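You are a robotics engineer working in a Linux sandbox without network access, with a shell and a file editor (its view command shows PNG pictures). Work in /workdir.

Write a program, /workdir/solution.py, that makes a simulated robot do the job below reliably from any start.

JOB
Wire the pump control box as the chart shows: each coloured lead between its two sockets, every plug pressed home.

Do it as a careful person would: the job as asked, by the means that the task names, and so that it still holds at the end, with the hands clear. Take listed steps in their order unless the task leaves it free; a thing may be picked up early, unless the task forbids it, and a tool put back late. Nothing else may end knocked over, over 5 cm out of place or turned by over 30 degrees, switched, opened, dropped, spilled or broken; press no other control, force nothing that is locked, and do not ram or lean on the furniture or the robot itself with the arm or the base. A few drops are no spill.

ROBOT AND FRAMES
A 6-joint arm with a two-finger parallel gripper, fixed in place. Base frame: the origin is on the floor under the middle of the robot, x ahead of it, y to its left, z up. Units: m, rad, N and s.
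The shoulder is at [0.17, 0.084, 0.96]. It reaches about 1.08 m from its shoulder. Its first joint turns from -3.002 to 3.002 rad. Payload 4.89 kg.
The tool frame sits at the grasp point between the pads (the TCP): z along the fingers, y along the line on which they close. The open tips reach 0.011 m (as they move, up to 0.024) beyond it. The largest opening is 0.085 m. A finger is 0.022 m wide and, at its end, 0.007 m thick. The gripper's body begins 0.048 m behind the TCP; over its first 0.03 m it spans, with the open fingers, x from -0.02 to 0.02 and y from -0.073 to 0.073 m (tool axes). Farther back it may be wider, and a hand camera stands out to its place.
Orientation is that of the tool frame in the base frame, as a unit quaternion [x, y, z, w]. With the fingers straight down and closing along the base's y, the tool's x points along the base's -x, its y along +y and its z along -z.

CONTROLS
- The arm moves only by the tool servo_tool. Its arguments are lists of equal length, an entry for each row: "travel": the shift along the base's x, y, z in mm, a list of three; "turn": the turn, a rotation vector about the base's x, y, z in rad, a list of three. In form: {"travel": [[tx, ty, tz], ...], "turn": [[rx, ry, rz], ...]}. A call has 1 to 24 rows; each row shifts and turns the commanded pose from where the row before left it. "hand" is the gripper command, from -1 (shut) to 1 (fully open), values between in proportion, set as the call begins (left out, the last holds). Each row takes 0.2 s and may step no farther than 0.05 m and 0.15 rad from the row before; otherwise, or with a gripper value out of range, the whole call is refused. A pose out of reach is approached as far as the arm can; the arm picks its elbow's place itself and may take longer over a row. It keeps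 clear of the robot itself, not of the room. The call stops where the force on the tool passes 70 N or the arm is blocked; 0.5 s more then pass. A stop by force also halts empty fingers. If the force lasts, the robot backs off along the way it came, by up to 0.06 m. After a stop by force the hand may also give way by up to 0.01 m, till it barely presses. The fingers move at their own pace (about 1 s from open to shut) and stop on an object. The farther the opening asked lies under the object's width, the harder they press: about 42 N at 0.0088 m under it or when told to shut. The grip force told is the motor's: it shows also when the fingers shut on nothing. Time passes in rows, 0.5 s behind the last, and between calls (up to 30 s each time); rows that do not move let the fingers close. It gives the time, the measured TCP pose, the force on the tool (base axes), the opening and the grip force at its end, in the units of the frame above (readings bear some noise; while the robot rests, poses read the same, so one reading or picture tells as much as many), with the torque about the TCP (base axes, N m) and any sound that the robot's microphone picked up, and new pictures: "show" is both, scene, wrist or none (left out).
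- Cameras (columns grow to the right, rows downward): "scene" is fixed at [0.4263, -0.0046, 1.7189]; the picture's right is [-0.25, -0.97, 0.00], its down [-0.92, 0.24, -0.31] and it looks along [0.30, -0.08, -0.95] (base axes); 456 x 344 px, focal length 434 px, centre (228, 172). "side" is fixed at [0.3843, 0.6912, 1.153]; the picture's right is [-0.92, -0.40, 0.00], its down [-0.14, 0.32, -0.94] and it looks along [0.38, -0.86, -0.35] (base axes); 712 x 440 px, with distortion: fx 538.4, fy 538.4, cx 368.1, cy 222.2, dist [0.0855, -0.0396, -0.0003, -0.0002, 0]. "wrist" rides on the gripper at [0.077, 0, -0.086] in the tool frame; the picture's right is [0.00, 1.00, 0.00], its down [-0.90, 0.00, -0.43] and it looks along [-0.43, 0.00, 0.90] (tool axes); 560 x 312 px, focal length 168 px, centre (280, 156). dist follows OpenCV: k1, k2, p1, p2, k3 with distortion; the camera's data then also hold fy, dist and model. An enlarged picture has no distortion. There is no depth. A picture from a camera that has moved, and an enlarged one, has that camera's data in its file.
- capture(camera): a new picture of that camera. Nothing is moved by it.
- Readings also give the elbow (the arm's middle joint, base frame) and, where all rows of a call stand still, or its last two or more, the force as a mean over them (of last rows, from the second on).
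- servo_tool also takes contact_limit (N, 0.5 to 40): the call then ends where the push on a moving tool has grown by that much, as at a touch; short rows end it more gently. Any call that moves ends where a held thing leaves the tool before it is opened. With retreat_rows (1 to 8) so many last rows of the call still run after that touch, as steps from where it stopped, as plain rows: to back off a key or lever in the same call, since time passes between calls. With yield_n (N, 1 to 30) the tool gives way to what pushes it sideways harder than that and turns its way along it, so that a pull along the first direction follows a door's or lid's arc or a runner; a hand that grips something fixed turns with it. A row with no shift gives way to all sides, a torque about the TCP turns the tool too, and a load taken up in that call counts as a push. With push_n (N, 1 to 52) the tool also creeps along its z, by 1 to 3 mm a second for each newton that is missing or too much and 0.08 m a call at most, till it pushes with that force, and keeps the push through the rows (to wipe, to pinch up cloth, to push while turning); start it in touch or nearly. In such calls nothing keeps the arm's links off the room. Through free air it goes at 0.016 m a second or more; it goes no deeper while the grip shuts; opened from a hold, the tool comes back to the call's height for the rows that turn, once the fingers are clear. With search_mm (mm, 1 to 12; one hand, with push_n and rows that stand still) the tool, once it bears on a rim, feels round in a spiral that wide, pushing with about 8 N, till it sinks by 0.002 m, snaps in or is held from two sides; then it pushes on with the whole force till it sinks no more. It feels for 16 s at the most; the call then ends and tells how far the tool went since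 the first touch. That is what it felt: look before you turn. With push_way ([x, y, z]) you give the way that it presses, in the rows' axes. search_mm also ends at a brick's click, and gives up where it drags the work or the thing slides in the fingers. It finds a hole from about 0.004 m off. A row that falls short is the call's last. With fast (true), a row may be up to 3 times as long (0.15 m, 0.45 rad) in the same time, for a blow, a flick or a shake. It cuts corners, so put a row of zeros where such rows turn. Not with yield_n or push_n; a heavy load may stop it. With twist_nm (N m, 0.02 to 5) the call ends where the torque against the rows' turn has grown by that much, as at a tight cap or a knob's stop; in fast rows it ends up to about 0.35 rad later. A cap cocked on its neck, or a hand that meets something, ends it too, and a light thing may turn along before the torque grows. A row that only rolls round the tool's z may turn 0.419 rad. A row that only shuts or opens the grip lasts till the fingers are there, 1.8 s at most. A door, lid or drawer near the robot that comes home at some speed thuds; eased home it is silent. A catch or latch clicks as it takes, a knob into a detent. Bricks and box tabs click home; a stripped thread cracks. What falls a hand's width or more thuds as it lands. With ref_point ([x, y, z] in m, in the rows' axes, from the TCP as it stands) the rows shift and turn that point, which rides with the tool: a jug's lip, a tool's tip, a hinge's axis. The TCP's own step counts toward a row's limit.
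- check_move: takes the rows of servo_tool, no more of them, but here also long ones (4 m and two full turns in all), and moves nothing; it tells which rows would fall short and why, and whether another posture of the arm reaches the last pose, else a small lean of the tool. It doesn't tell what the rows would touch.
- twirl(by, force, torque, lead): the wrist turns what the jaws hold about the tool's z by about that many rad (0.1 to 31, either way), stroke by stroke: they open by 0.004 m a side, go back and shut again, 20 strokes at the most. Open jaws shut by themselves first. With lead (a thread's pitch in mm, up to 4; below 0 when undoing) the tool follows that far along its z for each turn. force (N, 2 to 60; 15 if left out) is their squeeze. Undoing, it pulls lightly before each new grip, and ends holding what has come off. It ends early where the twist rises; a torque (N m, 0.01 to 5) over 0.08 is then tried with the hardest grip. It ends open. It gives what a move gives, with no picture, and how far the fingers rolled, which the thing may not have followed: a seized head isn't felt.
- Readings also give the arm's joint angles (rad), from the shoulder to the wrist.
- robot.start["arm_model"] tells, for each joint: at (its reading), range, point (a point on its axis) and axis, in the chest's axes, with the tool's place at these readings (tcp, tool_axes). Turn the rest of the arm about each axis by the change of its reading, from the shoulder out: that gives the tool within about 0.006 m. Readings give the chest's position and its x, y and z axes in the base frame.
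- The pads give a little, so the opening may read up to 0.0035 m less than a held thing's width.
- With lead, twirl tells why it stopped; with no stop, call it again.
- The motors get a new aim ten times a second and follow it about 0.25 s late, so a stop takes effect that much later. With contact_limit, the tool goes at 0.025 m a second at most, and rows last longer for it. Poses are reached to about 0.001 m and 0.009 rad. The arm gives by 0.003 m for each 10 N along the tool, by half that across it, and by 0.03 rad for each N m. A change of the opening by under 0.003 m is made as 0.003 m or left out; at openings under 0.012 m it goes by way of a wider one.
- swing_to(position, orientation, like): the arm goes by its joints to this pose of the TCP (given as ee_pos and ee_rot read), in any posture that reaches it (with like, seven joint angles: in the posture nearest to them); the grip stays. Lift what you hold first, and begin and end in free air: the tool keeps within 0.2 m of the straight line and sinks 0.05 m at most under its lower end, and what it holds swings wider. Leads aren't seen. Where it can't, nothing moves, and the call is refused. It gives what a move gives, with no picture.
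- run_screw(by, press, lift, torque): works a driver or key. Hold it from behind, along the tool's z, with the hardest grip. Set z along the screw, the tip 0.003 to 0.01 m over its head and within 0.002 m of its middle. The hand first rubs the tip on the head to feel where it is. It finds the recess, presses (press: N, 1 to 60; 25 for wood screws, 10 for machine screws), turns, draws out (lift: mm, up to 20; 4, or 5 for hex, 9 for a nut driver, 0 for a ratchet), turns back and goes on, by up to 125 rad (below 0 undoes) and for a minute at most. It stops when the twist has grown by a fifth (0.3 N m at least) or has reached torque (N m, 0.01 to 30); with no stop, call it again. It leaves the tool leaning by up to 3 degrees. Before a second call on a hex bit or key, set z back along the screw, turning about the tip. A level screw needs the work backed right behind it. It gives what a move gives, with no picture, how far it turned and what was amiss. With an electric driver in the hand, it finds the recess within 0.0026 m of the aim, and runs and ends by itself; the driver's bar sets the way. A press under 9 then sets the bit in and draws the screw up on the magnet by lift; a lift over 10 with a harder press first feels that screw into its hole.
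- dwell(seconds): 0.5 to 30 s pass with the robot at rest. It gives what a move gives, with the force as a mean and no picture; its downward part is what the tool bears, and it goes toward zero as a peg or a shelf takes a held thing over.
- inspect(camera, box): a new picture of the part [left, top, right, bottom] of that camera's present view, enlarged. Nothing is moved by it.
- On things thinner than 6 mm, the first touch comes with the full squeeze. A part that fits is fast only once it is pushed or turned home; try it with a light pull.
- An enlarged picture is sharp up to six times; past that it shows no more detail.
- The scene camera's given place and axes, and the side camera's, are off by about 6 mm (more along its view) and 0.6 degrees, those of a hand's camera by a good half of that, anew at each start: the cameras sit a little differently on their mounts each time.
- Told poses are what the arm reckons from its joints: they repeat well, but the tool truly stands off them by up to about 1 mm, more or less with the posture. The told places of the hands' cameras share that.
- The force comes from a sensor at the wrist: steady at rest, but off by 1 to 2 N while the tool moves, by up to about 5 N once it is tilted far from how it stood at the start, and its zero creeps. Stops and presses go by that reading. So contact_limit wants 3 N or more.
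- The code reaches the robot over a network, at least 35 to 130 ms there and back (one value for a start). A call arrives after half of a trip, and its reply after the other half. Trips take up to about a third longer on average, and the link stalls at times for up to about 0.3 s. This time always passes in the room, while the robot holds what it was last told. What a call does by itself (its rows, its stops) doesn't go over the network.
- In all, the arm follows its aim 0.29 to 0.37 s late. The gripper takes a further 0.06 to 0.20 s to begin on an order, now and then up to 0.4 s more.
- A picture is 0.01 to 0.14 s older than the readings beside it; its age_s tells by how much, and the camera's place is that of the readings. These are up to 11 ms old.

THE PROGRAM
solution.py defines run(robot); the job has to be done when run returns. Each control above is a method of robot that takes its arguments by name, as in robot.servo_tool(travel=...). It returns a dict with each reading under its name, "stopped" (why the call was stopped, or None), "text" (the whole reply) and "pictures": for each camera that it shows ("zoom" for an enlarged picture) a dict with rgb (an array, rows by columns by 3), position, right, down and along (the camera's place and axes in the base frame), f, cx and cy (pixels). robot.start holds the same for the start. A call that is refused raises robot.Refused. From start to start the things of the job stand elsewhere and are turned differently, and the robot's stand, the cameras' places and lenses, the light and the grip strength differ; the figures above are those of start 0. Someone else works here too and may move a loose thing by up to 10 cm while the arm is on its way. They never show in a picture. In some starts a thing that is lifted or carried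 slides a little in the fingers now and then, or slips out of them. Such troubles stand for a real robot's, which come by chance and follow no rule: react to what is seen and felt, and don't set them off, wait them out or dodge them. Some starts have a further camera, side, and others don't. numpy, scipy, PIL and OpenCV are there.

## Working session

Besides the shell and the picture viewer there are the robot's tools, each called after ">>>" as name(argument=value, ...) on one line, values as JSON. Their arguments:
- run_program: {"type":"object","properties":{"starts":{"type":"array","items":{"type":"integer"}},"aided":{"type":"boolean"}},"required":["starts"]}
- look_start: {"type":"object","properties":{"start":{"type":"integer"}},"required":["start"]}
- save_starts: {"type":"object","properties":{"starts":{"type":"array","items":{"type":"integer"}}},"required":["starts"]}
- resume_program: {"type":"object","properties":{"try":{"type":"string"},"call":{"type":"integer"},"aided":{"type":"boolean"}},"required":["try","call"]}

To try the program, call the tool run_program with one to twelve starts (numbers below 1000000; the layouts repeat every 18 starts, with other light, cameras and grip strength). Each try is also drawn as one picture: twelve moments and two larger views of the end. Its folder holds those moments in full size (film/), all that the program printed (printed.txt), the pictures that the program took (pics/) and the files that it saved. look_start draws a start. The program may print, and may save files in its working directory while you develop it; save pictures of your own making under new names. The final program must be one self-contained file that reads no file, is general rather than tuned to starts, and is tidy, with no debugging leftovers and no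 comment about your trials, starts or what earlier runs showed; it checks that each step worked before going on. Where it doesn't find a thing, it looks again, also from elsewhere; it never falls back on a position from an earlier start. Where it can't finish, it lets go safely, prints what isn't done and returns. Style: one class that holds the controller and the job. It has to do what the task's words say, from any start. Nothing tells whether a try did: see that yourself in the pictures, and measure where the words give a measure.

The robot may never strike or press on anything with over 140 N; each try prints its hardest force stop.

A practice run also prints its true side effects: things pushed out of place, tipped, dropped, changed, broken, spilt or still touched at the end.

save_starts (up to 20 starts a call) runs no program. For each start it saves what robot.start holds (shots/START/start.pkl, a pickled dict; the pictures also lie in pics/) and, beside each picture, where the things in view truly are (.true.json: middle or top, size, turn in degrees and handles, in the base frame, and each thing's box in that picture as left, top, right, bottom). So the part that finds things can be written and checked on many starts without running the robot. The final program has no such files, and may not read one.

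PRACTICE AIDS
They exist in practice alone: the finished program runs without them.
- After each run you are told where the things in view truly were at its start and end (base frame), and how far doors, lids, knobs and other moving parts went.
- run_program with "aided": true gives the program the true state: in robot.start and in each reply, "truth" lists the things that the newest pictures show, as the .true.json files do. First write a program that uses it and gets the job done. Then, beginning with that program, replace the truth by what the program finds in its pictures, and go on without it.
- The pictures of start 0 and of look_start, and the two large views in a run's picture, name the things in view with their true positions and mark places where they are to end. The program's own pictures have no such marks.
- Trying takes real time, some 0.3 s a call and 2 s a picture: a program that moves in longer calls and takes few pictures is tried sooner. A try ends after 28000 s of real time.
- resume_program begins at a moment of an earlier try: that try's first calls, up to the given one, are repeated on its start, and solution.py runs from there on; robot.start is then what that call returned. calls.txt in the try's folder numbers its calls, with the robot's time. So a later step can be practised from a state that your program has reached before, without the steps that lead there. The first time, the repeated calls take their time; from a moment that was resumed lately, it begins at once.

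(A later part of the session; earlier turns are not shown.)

View /workdir/dev/m1.png

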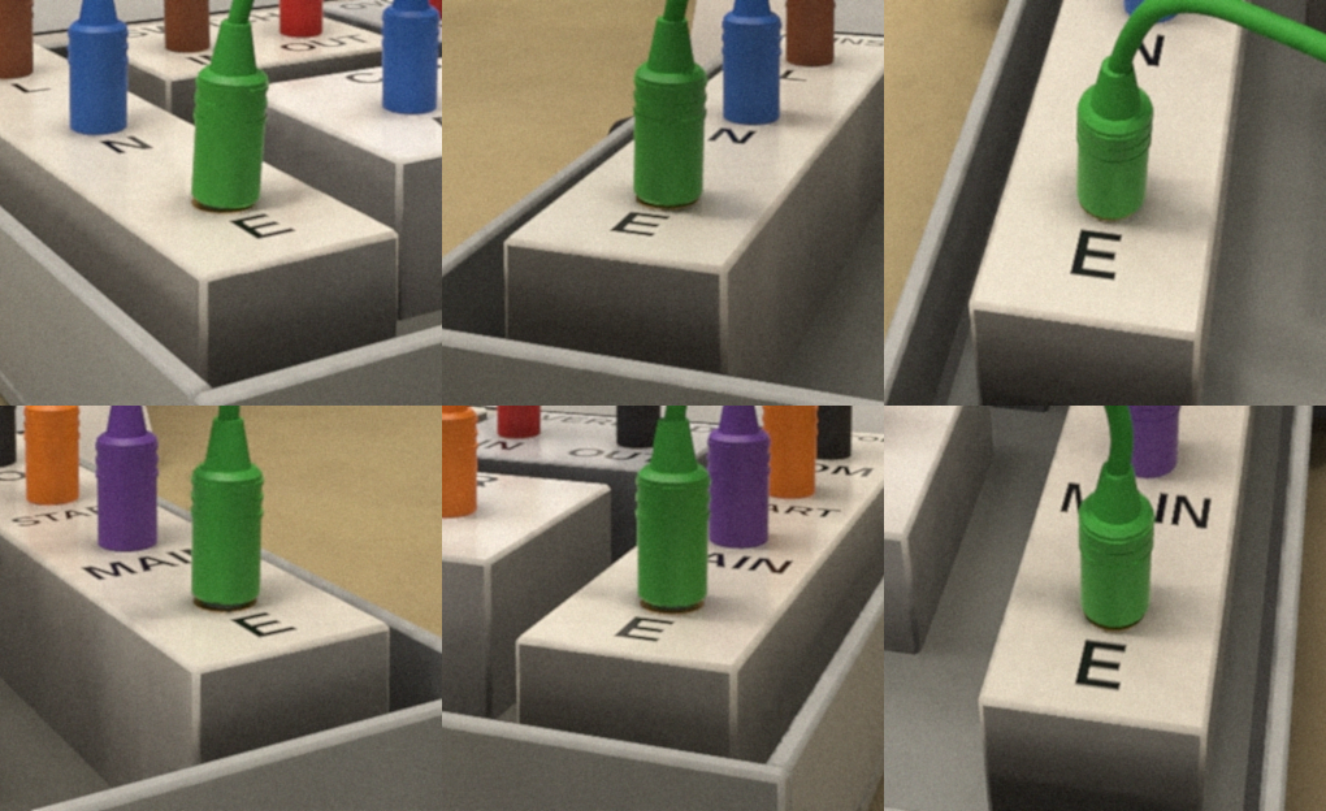

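```bash
cd /workdir; ls; ls dev; wc -l dev/job.py; cat solution.py; cat dev/stub.py; cat dev/rs.sh
```

```text
dev
pics
runs
shots
solution.py
start0
__pycache__
core.py
dbg.py
job.py
job_v1.py
job_v2.py
job_v3.py
job_v4.py
job_v5.py
job_v6.py
last.sh
lg.sh
lib.py
m1.png
m2.png
mont.py
odd.py
pk.py
plugs.py
rs.sh
states
stub.py
t1.py
t10.py
t11.py
t12.py
t13.py
t14.py
t15.py
t16.py
t17.py
t18.py
t19.py
t2.py
t20.py
t21.py
t22.py
t23.py
t24.py
t25.py
t26.py
t27.py
t28.py
t29.py
t3.py
t30.py
t4.py
t5.py
t6.py
t7.py
t8.py
t9.py
vis.py
1392 dev/job.py
import sys; sys.path.insert(0,'/workdir/dev')
from dbg import *
def run(robot):
    s=Dbg.load(robot,'035_start49_check'); s.stay()
    def show(tag):
        r=s.robot.capture(camera='wrist')
        print(tag,[(t['name'],t['centre'],t.get('size')) for t in r.get('truth',[]) if t['name']=='green plug'])
    for i in range(4):
        show(i); s.note(s.robot.dwell(seconds=1.3))
    for k in s.wiring['green']:
        vs=[s.look_from(s.sockets()[k],t,e,0.025) for t,e in ((-30,20),(20,20),(10,48))]
        s.homes=[]; s.rise(vs,'green',k); print(NAMES[k],s.homes); show('after')
import sys; sys.path.insert(0,'/workdir/dev')
from dbg import *
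def run(robot):
    Dbg(Spy(robot)).run()
#!/bin/bash
# rs.sh state colours...
st=$1; shift
cat > /workdir/solution.py <<X
import sys; sys.path.insert(0,'/workdir/dev')
from dbg import *
def run(robot):
    resume(robot,'$st','$*'.split())
X
cd /workdir/dev; python3 -c "import pickle;print(pickle.load(open('/workdir/dev/states/$st.pkl','rb'))['n'])"
```

```bash
cd /workdir; sed -n 1,520p dev/job.py
```

```text
"""Wires the pump control box as its chart shows, guided by the wrist camera and by touch."""
from collections import namedtuple
from itertools import product, takewhile
from statistics import median_low

import cv2
import numpy as np
from scipy.optimize import least_squares
from scipy.spatial.transform import Rotation

UP = np.array([0.0, 0.0, 1.0])

# The box, in mm from the middle of its socket tops: towards its back, towards its left.
SOCKETS = {
    "mains L": (51, 116), "mains N": (-5, 116), "mains E": (-61, 116),
    "switch IN": (53, 62), "switch OUT": (53, 24), "overload IN": (53, -24), "overload OUT": (53, -62),
    "motor COM": (58, -116), "motor START": (16, -116), "motor MAIN": (-26, -116), "motor E": (-68, -116),
    "capacitor A": (-27, 46), "capacitor B": (-27, 0), "capacitor C": (-27, -46)}
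LAYOUT = np.array([(*place, 0) for place in SOCKETS.values()]) / 1000
# Its solid parts as front, back, right, left and top: five socket blocks, then walls, glands and feet.
PARTS = np.array([
    (-87, 87, 96, 136, 0), (26, 87, 4, 82, 0), (26, 87, -82, -4, 0), (-57, 8, -71, 71, 0), (-94, 90, -136, -96, 0),
    (-113, 105, 146, 150, -8), (-113, 105, -150, -146, -8), (-113, -109, -150, 150, -8), (101, 105, -150, 150, -8),
    (23, 47, 150, 168, -10), (23, 47, -168, -150, -10), (-113, 105, -150, 150, -38),
    (-133, 125, 98, 122, -36), (-133, 125, -122, -98, -36)]) / 1000
BOX_HEIGHT = 0.042
CHART_TILT, CHART_SCALE = np.radians(60), 1.135

# A plug is told by its shoulder, where the pin leaves the body, and its axis from there to the cable.
Plug = namedtuple("Plug", "shoulder axis")
# A grasp: the side of the plug that the hand is on, the angle in degrees from the fingers to the pin,
# how far the pads reach beyond the plug's axis, and the radius of what they close on.
Grasp = namedtuple("Grasp", "plug side pitch depth radius")
PIN, BODY, RADIUS = 0.0095, 0.024, 0.0065
CABLE = 0.0022  # its radius
SPREAD = 0.042  # between the plugs of a lead at rest
LONG = 0.08  # a lead whose plug hangs lower than this reaches from a socket down to the bench
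COLOURS = {
    "brown": (0.49, 0.30, 0.21), "red": (0.64, 0.18, 0.18), "orange": (0.58, 0.32, 0.10),
    "green": (0.22, 0.55, 0.23), "blue": (0.15, 0.29, 0.56), "purple": (0.32, 0.20, 0.48),
    "black": (0.333, 0.333, 0.334)}
SURE = 0.7  # a score that only a real plug reaches
BENCH_TINTS = ((0.37, 0.35, 0.28), (0.40, 0.36, 0.24), (0.47, 0.38, 0.15))

# The hand, in tool axes.
EYE = np.array([0.077, 0, -0.086])
EYE_AXES = np.array([[0, -0.9026, -0.4305], [1, 0, 0], [0, -0.4305, 0.9026]])
PAD_CORNER = np.array([-0.011, 0, 0.024])
WIDE, AJAR, SHUT = 0.085, 0.025, 0.0
GIVE = 0.0003  # of the arm, in m for each N


def unit(v):
    v = np.asarray(v, float)
    return v / (np.linalg.norm(v, axis=-1, keepdims=True) + 1e-12)


def spin(vector):
    return Rotation.from_rotvec(vector).as_matrix()


def frame(z, x):
    """Axes with this z, and an x as near to the given one as can be."""
    z = unit(z)
    x = unit(x - z * np.dot(x, z))
    return np.column_stack([x, np.cross(z, x), z])


def project(view, points):
    d = (points - view["eye"]) @ view["axes"]
    return view["centre"] + view["f"] * d[..., :2] / np.maximum(d[..., 2:], 1e-3)


def sample(image, pixels):
    flat = pixels.reshape(-1, 2).astype(np.float32)
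    grid = np.pad(flat, ((0, 256 - len(flat) % 256), (0, 0))).reshape(-1, 256, 2)
    values = cv2.remap(image, grid, None, cv2.INTER_LINEAR, borderMode=cv2.BORDER_REPLICATE)
    return values.reshape(-1, *image.shape[2:])[:len(flat)].reshape(*pixels.shape[:-1], *image.shape[2:])


def in_view(view, pixels, margin=0):
    height, width = view["rgb"].shape[:2]
    return np.all((pixels >= margin) & (pixels <= np.array([width, height]) - 1 - margin), axis=-1)


def mounted(view, mount):
    """The view with the camera's told place corrected by a shift and a turn in its own axes."""
    eye, axes = view["told"]
    return dict(view, eye=eye + axes @ mount[:3], axes=axes @ spin(mount[3:]))


def plane_grid(origin, axes, half, step):
    """Rows and columns of points in the plane of the first two axes."""
    a, b = (np.arange(-round(h / step), round(h / step) + 1) * step for h in np.broadcast_to(half, 2))
    return origin + a[:, None, None] * axes[:, 0] + b[None, :, None] * axes[:, 1]


def block_of_points(low, high, step):
    return np.stack(np.meshgrid(*(np.arange(a, b, step) for a, b in zip(low, high))), -1).reshape(-1, 3)


def peaks(score, threshold, size, most):
    """The rows and columns of the highest local maxima."""
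    rows, cols = np.nonzero((score >= cv2.dilate(score, np.ones((size, size)))) & (score > threshold))
    order = np.argsort(-score[rows, cols])[:most]
    return rows[order], cols[order]


def ring_score(view, grid, step):
    """How much each point of a level grid looks like the middle of a socket's brass ring."""
    pixels = project(view, grid)
    rgb = sample(view["rgb"], pixels)
    yellow = (rgb[..., :2].mean(-1) - rgb[..., 2]) / (rgb.mean(-1) + 40)
    n = round(0.008 / step)
    r = np.hypot(*np.mgrid[-n:n + 1, -n:n + 1]) * step
    ring = np.clip((0.001 - abs(r - 0.005)) / max(step, 0.0005) + 0.5, 0, 1).astype(np.float32)
    return np.pad(cv2.matchTemplate(yellow, ring, cv2.TM_CCOEFF_NORMED), n) * in_view(view, pixels, 8)


def find_ring(view, point, reach):
    """The middle of the ring within reach of the point and level with it, or None."""
    step = 0.00025
    grid = plane_grid(point, np.eye(3), reach + 0.008, step)
    score = ring_score(view, grid, step)
    r, c = np.unravel_index(np.argmax(score), score.shape)
    if score[r, c] < 0.5 or score[r - 1:r + 2, c - 1:c + 2].min() <= 0:
        return None
    offset = [0.5 * (a - b) / (a - 2 * score[r, c] + b - 1e-9) * step
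              for a, b in (score[[r - 1, r + 1], c], score[r, [c - 1, c + 1]])]
    return grid[r, c] + [*offset, 0]


def find_dots(view, origin, axes):
    """The middles of the printed dots on a sheet in the given plane."""
    grid = plane_grid(origin, axes, (0.25, 0.36), 0.001)
    pixels = project(view, grid)
    ink = np.log(sample(view["rgb"], pixels).min(-1) + 25)
    dot = np.clip(np.hypot(*np.mgrid[-13:14, -13:14]) - 7, 0, 1).astype(np.float32)
    score = np.pad(cv2.matchTemplate(ink, dot, cv2.TM_CCOEFF_NORMED), 13) * in_view(view, pixels, 5)
    return grid[peaks(score, 0.55, 15, 26)]


def match_layout(points, tolerance, scales):
    """Pairs of socket and point for the best way to shift, turn and scale the sockets onto 2-D points."""
    z, m = points @ [1, 1j], LAYOUT[:, :2] @ [1, 1j]
    i, j = np.triu_indices(len(z), 1)
    k, n = np.nonzero(abs(m[:, None] - m) > 0.1)
    turn = (z[j] - z[i])[:, None] / (m[n] - m[k])
    shift = z[i][:, None] - turn * m[k]
    likely = (abs(turn) > scales[0]) & (abs(turn) < scales[1])
    if not likely.any():
        return []
    placed = (turn[likely][:, None] * m + shift[likely][:, None]).astype(np.complex64)
    gap = np.full(placed.shape, np.inf, np.float32)
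    for point in z.astype(np.complex64):
        np.minimum(gap, abs(placed - point), out=gap)
    best = np.argmax(np.clip(1 - (gap / tolerance) ** 2, 0, 1).sum(1))
    return [(s, np.argmin(abs(z - placed[best, s]))) for s in np.nonzero(gap[best] < tolerance)[0]]


def tint_distance(rgb, reference):
    """How far white-balanced pixels are from a hue, allowing for some sheen."""
    level = rgb.mean(-1, keepdims=True)
    tint = (rgb - level) / (3 * level + 15)
    reference = np.float32(reference) - np.float32(1 / 3)
    share = np.clip(tint @ reference / (reference @ reference + 1e-9), 0.7, 1.25)
    return np.linalg.norm(tint - share[..., None] * reference, axis=-1)


def with_colour(view, colour, white):
    """The view with a map of the colour: 0 where it is not, 1 or more where it is, NaN behind the fingers."""
    rgb = cv2.GaussianBlur(view["rgb"], (0, 0), 0.8) / np.float32(white / white.mean())
    own = tint_distance(rgb, COLOURS[colour])
    if colour == "black":
        # The darker the higher, so that a plug still stands out against a shadow; print and sheen are filtered out.
        darkness = np.log(0.42 * white.mean() / (rgb.mean(-1) + 1)) / 0.37
        shown = np.maximum(0, darkness) * np.clip((0.11 - own) / 0.05, 0, 1)
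        filters = (cv2.MORPH_OPEN, 0.0018), (cv2.MORPH_CLOSE, 0.005)
    else:
        others = [tint for name, tint in COLOURS.items() if name != colour] + list(BENCH_TINTS)
        shown = np.clip(0.5 + (np.min([tint_distance(rgb, tint) for tint in others], 0) - own) / 0.04, 0, 1)
        filters = (cv2.MORPH_CLOSE, 0.003),
    for how, width in filters:
        shown = cv2.morphologyEx(shown, how, np.ones([int(width * view["f"] / view["range"]) | 1] * 2))
    return dict(view, smooth=rgb, map=np.float32(np.where(view["fingers"], np.nan, shown)))


def bare_bench(views, white):
    """For each view, the pixels that lie well within the colour which fills most of them all."""
    images = [cv2.blur(view["rgb"], (3, 3)) / np.float32(white / white.mean()) for view in views]
    bench = np.median(np.concatenate([image[::8, ::8].reshape(-1, 3) for image in images]), 0)
    for image in images:
        alike = (tint_distance(image, bench / bench.sum()) < 0.035) & (image.mean(-1) > 0.5 * bench.mean())
        yield cv2.erode(np.uint8(alike), np.ones((9, 9))) > 0


def covered(view, *solids):
    """Which pixels the convex solids, each given by its corners, cover."""
    mask = np.zeros(view["rgb"].shape[:2], np.uint8)
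    for corners in solids:
        cv2.fillConvexPoly(mask, cv2.convexHull(np.int32(np.round(project(view, corners)))), 1)
    return mask > 0


def finger_corners(opening):
    """The corners of the two fingers, in tool axes."""
    y = opening / 2
    tip = np.sqrt(0.057 ** 2 - (y - RADIUS) ** 2) - 0.033
    outline = ((y, tip), (y + 0.008, tip), (y + 0.022, tip - 0.025), (0.075, -0.05), (y, -0.05))
    return np.array([[(x, sign * y, z) for x in (-0.012, 0.012) for y, z in outline] for sign in (-1, 1)])


def plug_outline():
    """Points of a plug's outline: place along it, radius, angle round it and the way out of it."""
    rows = [(s, 6.28 if s < 12 else 6.42, 0, 0, 1) for s in (2.5, 5, 8, 11, 14, 17, 19.5, 21.5)]
    rows += [(28, 3.65, 0, 0, 1), (31, 3.1, 0, 0, 1), (36, 1.9, 0, 0, 1), (23.5, 6.0, 35, 1, 0.6)]
    rows += [(0, 6.2, -angle, -1, 0.3) for angle in (35, 50, 60)]
    rows = np.array(rows + [(s, r, 180 - angle, t, -n) for s, r, angle, t, n in rows], float)
    return rows[:, 0] / 1000, rows[:, 1] / 1000, np.radians(rows[:, 2]), unit(rows[:, 3:])


OUTLINE = plug_outline()


def outline_pixels(view, shoulder, axis, offsets):
    """For many plug poses, where the outline shows when it is moved outwards by each of the offsets."""
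    along, radius, angle, normal = OUTLINE
    sight = unit(shoulder + BODY / 2 * axis - view["eye"])
    side = unit(np.cross(axis, sight))
    lengthwise = np.cross(sight, side)
    rim = np.cross(axis, side)
    rim *= np.sign(np.sum(rim * lengthwise, -1, keepdims=True))
    basis = np.stack([shoulder, axis, side, rim, lengthwise], 1)
    none = np.zeros_like(along)
    edge = np.column_stack([none + 1, along, radius * np.cos(angle), radius * np.sin(angle), none])
    out = np.column_stack([none, none, normal[:, 1], none, normal[:, 0]])
    probes = np.vstack([edge + out * np.maximum(offset, -radius)[:, None] for offset in offsets])
    return project(view, probes @ basis).reshape(len(axis), len(offsets), -1, 2)


def colour_at(view, pixels):
    return np.where(in_view(view, pixels), sample(view["map"], pixels), np.nan)


def plug_score(view, shoulder, axis, margin):
    """For many plug poses, how well the view's colour lies inside their outline and ends at it."""
    inside, outside = colour_at(view, outline_pixels(view, shoulder, axis, (-margin, margin))).swapaxes(0, 1)
    core = colour_at(view, project(view, shoulder[:, None] + axis[:, None] * np.arange(0.003, 0.03, 0.006)[:, None]))
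    contrast = np.clip(inside - outside, -1, np.minimum(inside, 1))
    return 0.75 * np.nan_to_num(contrast).mean(1) + 0.25 * np.nan_to_num(np.minimum(core, 1)).mean(1)


def score_of(views, plug):
    return np.mean([plug_score(view, plug.shoulder[None], plug.axis[None], 0.0012)[0] for view in views])


def plug_edges(view, plug, reach):
    """The sharp edges near the plug's outline: which points have one, its pixel and its normal."""
    offsets = np.arange(-reach - 0.0008, reach + 0.0009, 0.0002)
    pixels = outline_pixels(view, plug.shoulder[None], plug.axis[None], offsets)[0]
    shown, rgb = colour_at(view, pixels), np.sqrt(sample(view["smooth"], pixels))
    border = np.nan_to_num(np.minimum(shown[:-8], 1) * np.clip(shown[:-8] - shown[8:], 0.15, 1))
    weight = np.linalg.norm(rgb[5:-3] - rgb[3:-5], axis=-1) ** 3 * border
    places = np.arange(len(weight))[:, None]
    best = weight.argmax(0)
    weight = weight * (abs(places - best) <= 4)
    clean = (weight.max(0) > 0.005) & (best > 0) & (best < len(weight) - 1) & np.isfinite(shown).all(0)
    edge = np.sum(weight[..., None] * pixels[4:-4], 0) / (weight.sum(0)[:, None] + 1e-9)
    return clean, edge[clean], unit(pixels[-1] - pixels[0])[clean]


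def fit_plug(views, plug, placing):
    """The plug moved so that its outline lies on the edges in the views."""
    def moved(x):
        change = x @ placing.freedom
        axis = unit(plug.axis + change[3:])
        return Plug(middle(plug) + change[:3] - BODY / 2 * axis, axis)

    def misfit(x):
        shoulder, axis = moved(x)
        errors = []
        for view, (clean, edge, normal) in zip(views, edges):
            off = outline_pixels(view, shoulder[None], axis[None], [0])[0, 0, clean] - edge
            errors.append(np.sum(off * normal, -1) * np.linalg.norm(shoulder - view["eye"]) / view["f"] / 0.0002)
        return np.concatenate(errors + [x])

    x = np.zeros(len(placing.freedom))
    for reach in (0.004, 0.003, 0.002, 0.0014):
        edges = [plug_edges(view, moved(x), reach) for view in views]
        x = least_squares(misfit, x, loss="soft_l1" if reach > 0.002 else "cauchy", max_nfev=12).x
    return moved(x)


def directions(count, lowest):
    """Directions spread evenly over the sphere, down to the given height on it."""
    k = np.arange(count)
    rise = 1 - (1 - lowest) * (k + 0.5) / count
    out, golden_angles = np.sqrt(1 - rise ** 2), 2.39996 * k
    return np.column_stack([out * np.cos(golden_angles), out * np.sin(golden_angles), rise])


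# How a plug may be placed: the axes worth trying, and its likely shifts and axis changes from there.
Placing = namedtuple("Placing", "axes freedom")
ANYHOW = Placing(directions(130, -0.6), np.diag([0.005, 0.005, 0.005, 0.3, 0.3, 0.3]))
LYING = Placing(spin(np.outer(np.arange(24) * np.pi / 12, UP))[:, :, 0], ANYHOW.freedom[[0, 1, 3, 4]])
HANGING = Placing(directions(14, 0.92), np.diag([0.03, 0.03, 0.03, 0.1, 0.1, 0.1]))
IN_SOCKET = Placing(UP[None], ANYHOW.freedom[[2]])


def middle(plug):
    """The middle of the plug's body."""
    return plug.shoulder + BODY / 2 * plug.axis


def tip(plug):
    """The end of the plug's pin."""
    return plug.shoulder - PIN * plug.axis


def distinct(found):
    """The plugs from the best scored on, each only once."""
    kept = []
    for score, plug in sorted(found, key=lambda scored: -scored[0]):
        if all(np.linalg.norm(middle(plug) - middle(other)) > 0.011 for _, other in kept):
            kept.append((score, plug))
    return kept


def depth_in_colour(view, points):
    """How far inside the border of the view's colour each point shows."""
    inside = cv2.distanceTransform(np.uint8(view["map"] > 0.5), cv2.DIST_L2, 5)
    pixels = project(view, points)
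    return in_view(view, pixels) * sample(inside, pixels) * ((points - view["eye"]) @ view["axes"][:, 2]) / view["f"]


def lead_points(views, points):
    """Those of the points that show in the colour in all the views."""
    for view in views:
        points = points[depth_in_colour(view, points) > 0.0008]
    return points


def thinned(points, step):
    """The first of the points in each cell of this size."""
    return points[np.sort(np.unique(np.round(points / step), axis=0, return_index=True)[1])]


def straight_pieces(points):
    """The middle and the direction of each piece of cable that the points form."""
    for centre in thinned(points, 0.01):
        near = points[np.linalg.norm(points - centre, axis=1) < 0.01]
        if len(near) > 7:
            spread, axes = np.linalg.eigh(np.cov(near.T))
            if spread[1] < 0.0017 ** 2 and spread[2] > 0.004 ** 2:
                yield near.mean(0), axes[:, 2]


def find_plugs(views, points, placing):
    """Scored plugs whose middles are near the points, the best first."""
    strength = 0
    for view in views:
        depth, shown = depth_in_colour(view, points), np.nan_to_num(sample(view["map"], project(view, points)))
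        strength = strength + np.minimum(depth, 0.006) * np.minimum(shown, 2)
        points, strength = points[depth > 0.003], strength[depth > 0.003]
    if not len(points):
        return []
    seeds = thinned(points[np.argsort(-strength)], 0.004)[:45000 // len(placing.axes)]
    centre, axis = np.repeat(seeds, len(placing.axes), 0), np.tile(placing.axes, (len(seeds), 1))
    shoulder = centre - BODY / 2 * axis
    score = np.mean([plug_score(view, shoulder, axis, 0.0025) for view in views], 0)
    found = []
    while len(found) < 6 and score.max() > 0.3:
        i = np.argmax(score)
        plug = fit_plug(views, Plug(shoulder[i], axis[i]), placing)
        found.append((score_of(views, plug), plug))
        score[(np.linalg.norm(centre - centre[i], axis=1) < 0.013) & (axis @ axis[i] > 0)] = 0
    return distinct(found)


def hand_balls(opening):
    """Balls (x, y, z, radius in tool axes) that stand for the fingers, the gripper and its camera."""
    y = opening / 2
    balls = [(x, y + out, z, 0) for x in (-0.011, 0, 0.011)
             for out, z in ((0, 0.0236), (0.007, 0.0236), (0, 0.016), (0.008, 0.016), (0, 0.008), (0.011, 0.008))]
    balls += [(0, y + 0.006, -0.004, 0.012), (0, y + 0.016, -0.022, 0.015), (0, 0.046, -0.045, 0.02),
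              (0, 0.03, -0.068, 0.024), (-0.04, 0.004, -0.1, 0.026)]
    balls += [(x, -y, z, r) for x, y, z, r in balls]
    balls += [(0, 0, -0.066, 0.026), (0, 0, -0.1, 0.041), (0, 0, -0.14, 0.045), (0, 0, -0.19, 0.048),
              (0.083, 0, -0.098, 0.025), (0.055, 0, -0.11, 0.02)]
    return np.array(balls)


def balls_at(points, radius):
    return np.column_stack([points, np.full(len(points), radius)])


def plug_balls(plug):
    return np.array([(*(plug.shoulder + s * plug.axis), r) for s, r in
                     ((-0.007, 0.0025), (0.004, RADIUS), (0.012, RADIUS), (0.02, RADIUS), (0.03, 0.004))])


def grasp_pose(grasp):
    """The tool's pose for a grasp, with the pads' foremost corner the grasp's depth beyond the plug's axis."""
    (shoulder, axis), pitch = grasp.plug, np.radians(grasp.pitch)
    side = frame(axis, grasp.side)[:, 0]
    R = frame(-np.cos(pitch) * axis - np.sin(pitch) * side, -np.sin(pitch) * axis + np.cos(pitch) * side)
    corner = shoulder + (0.003 + 0.022 * np.sin(pitch)) * axis - (grasp.depth + 0.022 * min(0, np.cos(pitch))) * side
    return corner - R @ PAD_CORNER, R


def partner_side(grasp, plugs):
    """To which side, along the tool's y, the lead's other plug lies."""
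    return np.sign(sum((plug.shoulder - grasp.plug.shoulder) @ grasp_pose(grasp)[1][:, 1] for plug in plugs))


def way_off(side):
    """The way on which the hand comes to a plug and leaves it."""
    return unit(side + 0.4 * UP)


def upright_pose(held, point, side):
    """The tool's pose that stands the held plug's shoulder on the point, with the hand to that side."""
    R = frame(UP, side) @ frame(held.axis, -UP).T
    return point - R @ held.shoulder, R


def laid_pose(held, plug):
    """The tool's pose that lays the held plug as the given one, with the hand above it."""
    R = frame(plug.axis, UP) @ frame(held.axis, -UP).T
    return plug.shoulder - R @ held.shoulder, R


def twist(grasp, lean):
    """The cost of turning a standing plug about its axis between the grasp and the socket."""
    return 0.6 * (1 - grasp.side @ lean) * abs(grasp.plug.axis[2])


def shortfall(value, wanted):
    """The share of what is wanted that the value lacks."""
    return np.maximum(0, 1 - value / wanted)


def cheapest(options):
    """Of pairs of cost and choice, the choice that costs least; None if there is none."""
    return min(options, key=lambda option: option[0], default=(0, None))[1]


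def in_hand(pose, plug):
    """The plug in tool axes, as the closing fingers centre it."""
    p, R = pose
    return Plug((plug.shoulder - p) @ R * [1, 0, 1], unit(plug.axis @ R * [1, 0, 1]))


def hold_depth(held):
    """How far the pads' foremost corner reaches beyond the held plug's axis."""
    return np.cross(held.axis, [PAD_CORNER, PAD_CORNER * [-1, 1, 1]] - held.shoulder)[:, 1].max()


def in_room(pose, held):
    p, R = pose
    return Plug(p + R @ held.shoulder, R @ held.axis)


def shifted(pose, by):
    return pose[0] + by, pose[1]


def view_pose(point, side, elevation, distance):
    """The tool's pose from which the camera sees the point a little beyond the fingertips."""
    look, lean = np.radians([elevation, elevation + 11])
    R = frame(-np.cos(lean) * side - np.sin(lean) * UP, np.sin(lean) * side - np.cos(lean) * UP)
    return point + (np.cos(look) * side + np.sin(look) * UP) * distance - R @ EYE, R


class Unfinished(Exception):
    """The job cannot go on."""


class BoxWiring:
    """Reads the chart, then takes each lead by a plug, seats that, and seats the other one."""

    def __init__(self, robot):
        self.robot = robot
        self.state = robot.start
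        self.mount = np.zeros(6)
        self.box = None
        self.chart = None
        self.white = np.ones(3)
        self.wiring = {}
        self.seated = set()
        self.latched = set()
        self.loose = {}
        self.overview = []
        self.surveys = 0
        self.held = None
        self.held_radius = RADIUS
        self.neighbours = np.zeros((0, 4))
        self.tried = []
        self.brush_cables = False
        self.measure_arm(robot.start)

    # The arm

    def measure_arm(self, start):
        """Takes the lengths of the arm's links from its model."""
        model = start["arm_model"]
        point, axis = np.array(model["point"]), np.array(model["axis"])
        self.shoulder = np.array(start["chest position"]) + point[0]
        self.upper_arm, self.forearm = np.linalg.norm(np.cross(point[3:5] - point[[1, 3]], axis[1]), axis=1)
        self.wrist_offset = (point[6] - point[0]) @ axis[1]
        self.wrist_link = (point[5] - point[6]) @ axis[5]
        self.hand_length = (model["tcp"] - point[5]) @ axis[6]
        self.roll_limit = model["range"][6][1] - 0.08

    @property
    def pose(self):
        return np.array(self.state["ee_pos"]), Rotation.from_quat(self.state["ee_rot"]).as_matrix()

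    def note(self, reply):
        """Keeps a call's readings; once a plug is heard to pop out, no earlier snap counts as proof."""
```

```bash
cd /workdir; sed -n 520,960p dev/job.py
```

```text
        """Keeps a call's readings; once a plug is heard to pop out, no earlier snap counts as proof."""
        self.state = reply
        if "pop" in reply["text"]:
            self.latched.clear()

    def wrist(self, p, z):
        """For a tool's place and z: the wrist's middle, the axis of the elbow and that of the wrist link."""
        centre = p - self.hand_length * z
        x, y, _ = centre - self.shoulder
        heading = np.arctan2(y, x) - np.arcsin(min(1, self.wrist_offset / np.hypot(x, y)))
        across = np.array([-np.sin(heading), np.cos(heading), 0])
        return centre, across, unit(np.cross(across, z))

    def roll(self, pose):
        """The angle of the last joint at the pose."""
        p, R = pose
        link = self.wrist(p, R[:, 2])[2]
        return np.arctan2(-link @ R[:, 1], link @ R[:, 0])

    def slack(self, pose):
        """How much farther the arm could stretch at the pose; below 0 where it cannot take it."""
        p, R = pose
        centre, across, link = self.wrist(p, R[:, 2])
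        stretch = np.linalg.norm(centre + self.wrist_link * link - self.wrist_offset * across - self.shoulder)
        if abs(self.roll(pose)) > self.roll_limit or abs(across @ R[:, 2]) > 0.94 or stretch < 0.17:
            return -1
        return self.upper_arm + self.forearm - 0.008 - stretch

    def rows(self, poses, step=0.04):
        """Poses a row apart from the present one through the given ones, without winding up the wrist."""
        rows = []
        for a, b in zip([self.pose] + poses, poses):
            rolls = np.array([self.roll(a), self.roll(b)])
            n = int(np.linalg.norm(b[0] - a[0]) / step) + 1
            while True:
                leg = [a]
                for t in np.arange(1, n + 1) / n:
                    p, z = a[0] + t * (b[0] - a[0]), unit(a[1][:, 2] + t * (b[1][:, 2] - a[1][:, 2]))
                    leg.append((p, frame(z, self.wrist(p, z)[2]) @ spin(UP * (rolls @ [1 - t, t]))))
                turn = max(np.arccos(min(1, (np.sum(u[1] * v[1]) - 1) / 2)) for u, v in zip(leg, leg[1:]))
                if turn < 0.145:
                    break
                n = max(n + 1, int(n * turn / 0.145))
            rows += leg[1:]
        return rows

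    def servo(self, poses, step=0.04, **options):
        """Moves straight through the poses, but never with the wrist into something; tells whether it got there."""
        planned, least = self.rows(poses, step), min(0, self.wrist_room(self.pose)) - 0.003
        rows = [self.pose, *takewhile(lambda pose: self.wrist_room(pose) > least, planned)]
        travel = [((b[0] - a[0]) * 1000).tolist() for a, b in zip(rows, rows[1:])]
        turn = [Rotation.from_matrix(b[1] @ a[1].T).as_rotvec().tolist() for a, b in zip(rows, rows[1:])]
        for i in range(0, len(travel), 24):
            self.note(self.robot.servo_tool(travel=travel[i:i + 24], turn=turn[i:i + 24], **options))
            if self.state["stopped"]:
                return False
        return len(travel) == len(planned)

    def stay(self, rows=1, **options):
        self.note(self.robot.servo_tool(travel=[[0, 0, 0]] * rows, turn=[[0, 0, 0]] * rows, **options))

    def press(self, socket, force):
        """Pushes straight down, unless the socket's plug has already snapped home, and listens for that."""
        if socket not in self.latched:
            self.stay(8, push_n=force, push_way=[0, 0, -1])
            if "snap" in self.state["text"]:
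                self.latched.add(socket)

    def ease_off(self):
        """Takes the load off a hand that has pressed down."""
        for _ in range(3):
            if self.state["wrist_force"][2] > 4:
                self.servo([shifted(self.pose, GIVE * self.state["wrist_force"][2] * UP)])

    def grip(self, opening):
        if abs(self.state["opening"] - opening) > 0.002:
            self.stay(hand=2 * opening / WIDE - 1)

    def let_hang(self):
        """Waits for a carried lead to stop swinging."""
        self.note(self.robot.dwell(seconds=3))

    # The room

    @property
    def box_axes(self):
        return spin(UP * self.box[3])

    @property
    def front(self):
        return -self.box_axes[:, 0]

    @property
    def bench(self):
        return self.box[2] - BOX_HEIGHT

    def sockets(self, box=None):
        box = self.box if box is None else box
        return box[:3] + LAYOUT @ spin(UP * box[3]).T

    def distance_to_fixtures(self, points):
        """Each point's distance from the box and the chart; below 0 inside them."""
        u, v, z = ((points - self.box[:3]) @ self.box_axes).T[..., None]
        front, back, right, left, top = PARTS.T
        out = np.array([np.maximum(front - u, u - back), np.maximum(right - v, v - left), z - top])
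        distance = (np.linalg.norm(np.maximum(out, 0), axis=0) + np.minimum(out.max(0), 0)).min(1)
        if self.chart is not None:
            origin, axes = self.chart
            _, lateral, off = ((points - origin) @ axes).T
            out = np.array([off - 0.01, abs(lateral) - 0.222, points[:, 2] - origin[2] - 0.15])
            distance = np.minimum(distance, np.linalg.norm(np.maximum(out, 0), axis=0) + np.minimum(out.max(0), 0))
        return distance

    def standing_plugs(self):
        balls = [plug_balls(Plug(point, UP)) for point in self.sockets()[sorted(self.seated)]]
        return np.vstack(balls + [np.zeros((0, 4))])

    def arches(self):
        """Balls along the bows that the cables of the wired leads make."""
        balls = [np.zeros((0, 4))]
        for pair in self.wiring.values():
            if self.seated.issuperset(pair):
                a, b = self.sockets()[list(pair)]
                t = np.linspace(0.1, np.pi - 0.1, 21)[:, None]
                bow = a + (b - a) * (1 - np.cos(t)) / 2 + UP * (0.035 + 0.072 * np.sin(t) ** 0.6)
                balls.append(balls_at(bow, 0.004))
        return np.vstack(balls)

    def wrist_balls(self, pose):
        centre, across, link = self.wrist(pose[0], pose[1][:, 2])
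        joint = centre + self.wrist_link * link
        return balls_at([centre, joint, joint + 0.025 * link, joint - (self.wrist_offset + 0.01) * across], 0.062)

    def body(self, pose, opening, held=None):
        """Balls for the hand, the wrist and the held plug at a pose."""
        p, R = pose
        balls = hand_balls(opening) if held is None else np.vstack([hand_balls(2 * RADIUS), plug_balls(held)])
        return np.vstack([np.column_stack([p + balls[:, :3] @ R.T, balls[:, 3]]), self.wrist_balls(pose)])

    @staticmethod
    def gap(balls, others):
        if not len(others):
            return 1.0
        return (np.linalg.norm(balls[:, None, :3] - others[:, :3], axis=-1) - balls[:, 3:] - others[:, 3]).min()

    def clearance(self, balls):
        """The room between the balls and the box, the chart and the seated plugs."""
        to_fixtures = (self.distance_to_fixtures(balls[:, :3]) - balls[:, 3]).min()
        return min(to_fixtures, self.gap(balls, self.standing_plugs()))

    def headroom(self, balls):
        """The balls' clearance or their height over the bench, whichever is less."""
        return min(self.clearance(balls), (balls[:, 2] - balls[:, 3]).min() - self.bench)

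    def wrist_room(self, pose):
        return 1.0 if self.box is None else self.headroom(self.wrist_balls(pose))

    def within_reach(self, pose):
        """The pose drawn towards the robot till the arm reaches it with ease."""
        for _ in range(20):
            if not -1 < self.slack(pose) < 0.02:
                break
            pose = shifted(pose, 0.015 * unit((self.shoulder - pose[0]) * [1, 1, 0]))
        return pose

    def route_cost(self, route):
        """Grows with a route's length and its nearness to things; infinite if it is out of reach."""
        rows = self.rows(route, 0.02)
        if min(self.slack(pose) for pose in rows) < -0.004:
            return np.inf
        arches, cost = self.arches(), 0.02 * len(rows)
        for pose in rows:
            balls = self.body(pose, self.state["opening"], self.held)
            cost += 3 * shortfall(self.headroom(balls), 0.015) ** 2 + 0.3 * shortfall(self.gap(balls, arches), 0.015)
        return cost

    def travel(self, goal, heights=(0, 0.08, 0.14, 0.2), step=0.04):
        """Goes to the goal by the clearest of a few ways, at these heights over the sockets."""
        routes = []
        for height, out in product(heights, (0, 0.06)):
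            corners = [self.within_reach((np.r_[p[:2], max(p[2], self.box[2] + height)] + out * self.front, R))
                       for p, R in (self.pose, goal)]
            routes.append(corners + [goal] if height or out else [goal])
        costs = [self.route_cost(route) for route in routes]
        return min(costs) < np.inf and self.servo(routes[np.argmin(costs)], step)

    # Looking

    def picture(self, point, half):
        """An enlarged wrist picture that reaches at least this far round the point."""
        p, R = self.pose
        lens = self.robot.start["pictures"]["wrist"]
        height, width = lens["rgb"].shape[:2]
        d = (point - p - R @ EYE) @ R @ EYE_AXES
        size = np.clip(half * lens["f"] / d[2], height / 12, height / 2) * np.array([width / height, 1])
        centre = np.clip([lens["cx"], lens["cy"]] + lens["f"] * d[:2] / d[2], size, [width, height] - size)
        box = np.round(np.r_[centre - size, centre + size]).astype(int).tolist()
        shot = self.robot.inspect(camera="wrist", box=box)["pictures"]["zoom"]
        axes = np.column_stack([shot[name] for name in ("right", "down", "along")])
        view = {"rgb": shot["rgb"].astype(np.float32), "f": shot["f"], "range": d[2],
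                "centre": np.array([shot["cx"], shot["cy"]]) - 0.5, "told": (np.array(shot["position"]), axes)}
        view = mounted(view, self.mount)
        return dict(view, fingers=covered(view, *(p + finger_corners(self.state["opening"]) @ R.T)))

    def colour_view(self, view, colour):
        return with_colour(view, colour, self.white)

    def round_from_front(self, degrees):
        return spin(UP * np.radians(degrees)) @ self.front

    def spot_box(self, view, near):
        """The box's place and turn from its rings in one picture, or None."""
        grid = plane_grid(near, np.eye(3), 0.3, 0.0008)
        points = grid[peaks(ring_score(view, grid, 0.0008), 0.35, 15, 30)]
        pairs = match_layout(points[:, :2], 0.003, (0.7, 1.4))
        if len(pairs) < 8:
            return None
        s, k = np.array(pairs).T
        a, b = LAYOUT[s, :2] @ [1, 1j], points[k, :2] @ [1, 1j]
        yaw = np.angle(np.sum((b - b.mean()) * np.conj(a - a.mean())))
        seen = project(view, points[k])
        return least_squares(lambda box: (project(view, self.sockets(box)[s]) - seen).ravel(),
                             np.r_[points[k].mean(0), yaw]).x

    def find_box(self):
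        """Looks where the fixed camera points, then round about, till the sockets are seen."""
        scene = self.robot.start["pictures"]["scene"]
        aim = scene["position"] + scene["along"] * (0.78 - scene["position"][2]) / scene["along"][2]
        towards = -unit(aim * [1, 1, 0])
        self.servo([(np.r_[self.pose[0][:2], 1.1], self.pose[1])])
        looks = (0, 0, 75), (0, 0, 58), (0.2, 0, 65), (-0.2, 0, 65), (0, 0.15, 65), (0, -0.15, 55)
        for aside, nearer, elevation in looks:
            point = aim + aside * np.cross(UP, towards) + nearer * towards
            self.servo([self.within_reach(view_pose(point, towards, elevation, 0.42))])
            self.box = self.spot_box(self.picture(point, 0.19), point)
            if self.box is not None:
                return
        raise Unfinished("the control box was not found")

    def calibrate(self):
        """Fits the box's place and the camera's mount to the rings as seen from several sides."""
        views = []
        for turn, elevation in ((60, 55), (0, 42), (0, 82), (-60, 55), (-30, 45), (30, 65), (-30, 65)):
            self.travel(self.within_reach(view_pose(self.box[:3], self.round_from_front(turn), elevation, 0.25)))
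            views.append(self.picture(self.box[:3], 0.1))
            if len(views) >= 4 and [self.fit_rings(views, reach) for reach in (0.012, 0.004)][1]:
                return
        raise Unfinished("the sockets could not be measured")

    def fit_rings(self, views, reach):
        """Refines the box's place and the camera's mount; tells whether enough rings fit them well."""
        sightings = []
        for view in views:
            view = mounted(view, self.mount)
            rings = {s: find_ring(view, point, reach) for s, point in enumerate(self.sockets())}
            rings = {s: ring for s, ring in rings.items() if ring is not None}
            if rings:
                sightings.append((view, list(rings), project(view, np.array(list(rings.values())))))

        def misfit(x):
            sockets = self.sockets(x[6:])
            errors = [(project(mounted(view, x[:6]), sockets[s]) - seen).ravel() * 250 / view["f"]
                      for view, s, seen in sightings]
            return np.concatenate(errors + [x[:3] / 0.003, x[3:6] / 0.006])

        fit = least_squares(misfit, np.r_[self.mount, self.box], loss="soft_l1", x_scale=0.01)
        self.mount, self.box = fit.x[:6], fit.x[6:]
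        return len(fit.fun) > 70 and np.median(abs(fit.fun)) < 0.25

    def spot_chart(self, view, near):
        """The chart's place and axes from the dots that stand for the sockets, or None."""
        for yaw in (0, -0.2, 0.2, -0.4, 0.4):
            axes = spin(UP * (self.box[3] + yaw)) @ spin([0, -CHART_TILT, 0])
            dots = find_dots(view, near, axes)
            pairs = match_layout(((dots - near) @ axes)[:, :2], 0.01, (0.8, 1.6))
            if len(pairs) < 11:
                continue
            s, k = np.array(pairs).T
            seen = project(view, dots[k])
            fit = least_squares(lambda x: (project(view, x[:3] + CHART_SCALE * LAYOUT[s] @ (spin(x[3:]) @ axes).T)
                                           - seen).ravel(), np.r_[near, 0, 0, 0], loss="soft_l1")
            if np.median(abs(fit.fun)) < 1.5:
                return fit.x[:3], spin(fit.x[3:]) @ axes
        return None

    def read_chart(self):
        """Learns from the colours of the chart's dots which lead joins which sockets."""
        near = self.box[:3] - 0.27 * self.front + 0.08 * UP
        for turn, elevation, distance in ((0, 35, 0.5), (15, 45, 0.45), (-15, 45, 0.45), (0, 25, 0.58)):
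            self.travel(view_pose(near, self.round_from_front(turn), elevation, distance))
            view = self.picture(near, 0.22)
            self.chart = self.spot_chart(view, near)
            if self.chart is None:
                continue
            origin, axes = self.chart
            image = cv2.blur(view["rgb"], (3, 3))
            margins = np.array([(u, v, 0) for u in np.linspace(-0.1, 0.1, 9) for v in (-0.19, 0.19)])
            self.white = np.median(sample(image, project(view, origin + margins @ axes.T)), 0)
            dots = sample(image, project(view, origin + CHART_SCALE * LAYOUT @ axes.T)) / self.white * 200
            nearest = np.argmin([tint_distance(dots, tint) for tint in COLOURS.values()], 0)
            wiring = {colour: tuple(np.nonzero(nearest == i)[0]) for i, colour in enumerate(COLOURS)}
            if all(len(pair) == 2 for pair in wiring.values()):
                self.wiring = wiring
                return
        raise Unfinished("the chart could not be read")

    def over_box(self, points):
        u, v, _ = ((points - self.box[:3]) @ self.box_axes).T
        return (abs(u + 0.004) < 0.113) & (abs(v) < 0.154)

    def survey(self):
        """Looks over the bench and the box from above and notes where it is bare and where the leads' plugs lie."""
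        self.grip(WIDE)
        left = self.box_axes[:, 1] * (1 if (self.pose[0] - self.box[:3]) @ self.box_axes[:, 1] > 0 else -1)
        turn, elevation = ((0, 78), (25, 68), (-25, 68))[self.surveys % 3]
        self.overview, self.surveys = [], self.surveys + 1
        for aside, shifts in ((0.3, (-0.14, 0.14)), (0, (0.04,)), (-0.3, (-0.14, 0.14))):
            point = self.box[:3] + aside * left + 0.03 * self.front - BOX_HEIGHT * UP
            self.travel(self.within_reach(view_pose(point, self.round_from_front(turn), elevation, 0.45)))
            self.overview += [self.picture(point + shift * self.front, 0.16) for shift in shifts]
        for view, bare in zip(self.overview, bare_bench(self.overview, self.white)):
            view.update(bare=bare, leads={})
        grid = plane_grid(self.box[:3] + (RADIUS - BOX_HEIGHT) * UP, self.box_axes, (0.36, 0.6), 0.002).reshape(-1, 3)
        grid[self.over_box(grid)] += BOX_HEIGHT * UP
        grid = grid[self.distance_to_fixtures(grid) > 0.002]
        for colour in self.wiring:
            if self.is_wired(colour):
                continue
            found = []
            for view in self.overview:
                shown = self.colour_view(view, colour)
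                found += find_plugs([shown], grid, LYING)
                if colour != "black":
                    view["leads"][colour] = cv2.dilate(np.uint8(shown["map"] > 0.8), np.ones((35, 35))) > 0
            self.loose[colour] = [scored for scored in distinct(found) if not self.by_seated(middle(scored[1]), 0.02)]

    def bare(self, points):
        """Which points the last survey showed as bare bench, or under a lead that has been taken since."""
        bare = np.zeros(len(points), bool)
        for view in self.overview:
            pixels = project(view, points)
            bare |= in_view(view, pixels) & (sample(np.uint8(view["bare"]), pixels) > 0)
        return bare

    def vacate(self, colour):
        """Counts the bench under a taken lead as bare, except where another lead lies too."""
        for view in self.overview:
            view["bare"] |= view["leads"].pop(colour, False) & ~np.any(list(view["leads"].values()), 0)

    def by_seated(self, points, within):
        """Which points lie at a plug that is already home."""
        offsets = points[..., None, :] - self.sockets()[list(self.seated)]
        return np.any((np.hypot(offsets[..., 0], offsets[..., 1]) < within) & (abs(offsets[..., 2] - 0.02) < 0.025), -1)

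    def stuck(self, plug):
        """Whether the plug stands in a socket, so that its lead must not be pulled by the other end."""
        return plug.axis[2] > 0.95 and np.linalg.norm(self.sockets() - plug.shoulder, axis=1).min() < 0.005

    def has_room(self, points):
        """At which points the middle of a loose plug could be."""
        inside = (self.distance_to_fixtures(points) < 0.003) | (points[:, 2] < self.bench + 0.003)
        return ~inside & ~self.by_seated(points, 0.01)

    def settle(self, views, plug):
        """The plug fitted to the views, and laid flat on the bench if that fits about as well."""
        plug = fit_plug(views, plug, ANYHOW)
        if middle(plug)[2] < self.bench + RADIUS + 0.005 and abs(plug.axis[2]) < 0.4:
            flat = Plug(np.r_[plug.shoulder[:2], self.bench + RADIUS], unit(plug.axis * [1, 1, 0]))
            flat = fit_plug(views, flat, LYING)
            if score_of(views, flat) > score_of(views, plug) - 0.06:
                return flat
        return plug

    def look_from(self, point, turn, elevation, half):
        """A picture of the point from about that side and height, steeper where the arm has no room."""
        for steeper, distance in ((0, 0.25), (10, 0.25), (20, 0.27), (30, 0.32)):
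            pose = view_pose(point, self.round_from_front(turn), min(elevation + steeper, 79), distance)
            pose = self.within_reach(pose)
            possible = self.slack(pose) > 0 and self.headroom(self.body(pose, self.state["opening"])) > 0.02
            if possible and self.travel(pose):
                break
        return self.picture(point, half)

    def look_at(self, colour, point, elevations):
        """The loose plugs of the colour round the point, and the views from two sides that show them."""
        turn = 26 if (self.pose[0] - point) @ self.box_axes[:, 1] < 0 else -26
        views = [self.colour_view(self.look_from(point, sign * turn, elevation, 0.07), colour)
                 for sign, elevation in zip((1, -1), elevations)]
        points = block_of_points((-0.08, -0.08, RADIUS), (0.08, 0.08, 0.1), 0.003) + [*point[:2], self.bench]
        points = points[self.has_room(points)]
        lowest = points[points[:, 2] < self.bench + RADIUS + 0.001]
        guesses, found = find_plugs(views, points, ANYHOW) + find_plugs(views, lowest, LYING), []
        for plug in [self.settle(views, plug) for score, plug in guesses if score > 0.35]:
            if self.has_room(middle(plug)[None]) and tip(plug)[2] > self.bench - 0.004:
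                favour = 0.06 * (plug.axis[2] == 0) - 0.12 * self.times_tried(middle(plug), 0.004)
                found.append((score_of(views, plug) + favour, plug))
        return [(score, plug) for i, (score, plug) in enumerate(distinct(found)) if score > (0.8 if i else 0.45)], views

    def searches(self, colour):
        """Points to look at, and from which heights: where the lead was last seen, then all over the bench."""
        for fresh in (False, True):
            if fresh:
                self.survey()
            guesses, looked = [middle(plug) for _, plug in self.loose.get(colour, [])], []
            for guess in guesses[:6 if fresh else 1]:
                point = np.mean([other for other in guesses[:2] + [guess] if np.linalg.norm(other - guess) < 0.06], 0)
                if all(np.linalg.norm(point - other) > 0.04 for other in looked):
                    looked.append(point)
                    over_box = [(70, 55), (38, 26)] if fresh else [(22, 13), (62, 45)]
                    for elevations in over_box if self.over_box(point) else [(70, 50)]:
                        yield point, elevations

    def locate(self, colour, most):
        """The lead's loose plugs and the views that show them best."""
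        best, shown_in = [], []
        for point, elevations in self.searches(colour):
            found, views = self.look_at(colour, point, elevations)
            if found and (not best or found[0][0] > best[0][0]):
                best, shown_in = found[:most], views
                if best[0][0] > 0.85:
                    break
        self.loose[colour] = best or self.loose[colour]
        plugs = [plug for _, plug in best]
        self.neighbours = self.leads_beside(colour, plugs, shown_in)
        return plugs, shown_in

    def leads_beside(self, colour, plugs, views):
        """Balls on other leads that lie so near the plugs that the fingers could catch them."""
        patch = block_of_points((-0.03, -0.03, CABLE), (0.03, 0.03, RADIUS), 0.002)
        points = np.vstack([patch[:0]] + [patch + [*middle(plug)[:2], self.bench] for plug in plugs])
        others = [other for other in self.loose if other not in (colour, "black")]
        found = [lead_points([self.colour_view(view, other) for view in views], points) for other in others]
        return balls_at(np.vstack([patch[:0]] + found), CABLE)

    def cable_pieces(self, colour, point):
        """Straight pieces of the lead's cable round the point, each standing in for a plug, the highest first."""
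        views = [self.colour_view(self.look_from(point, turn, elevation, 0.1), colour)
                 for turn, elevation in ((-45, 55), (0, 79), (45, 55))]
        around = block_of_points((-0.13, -0.13, CABLE), (0.13, 0.13, 0.13), 0.002) + [*point[:2], self.bench]
        points = lead_points(views, around)
        pieces = straight_pieces(points[self.distance_to_fixtures(points) > 0])
```

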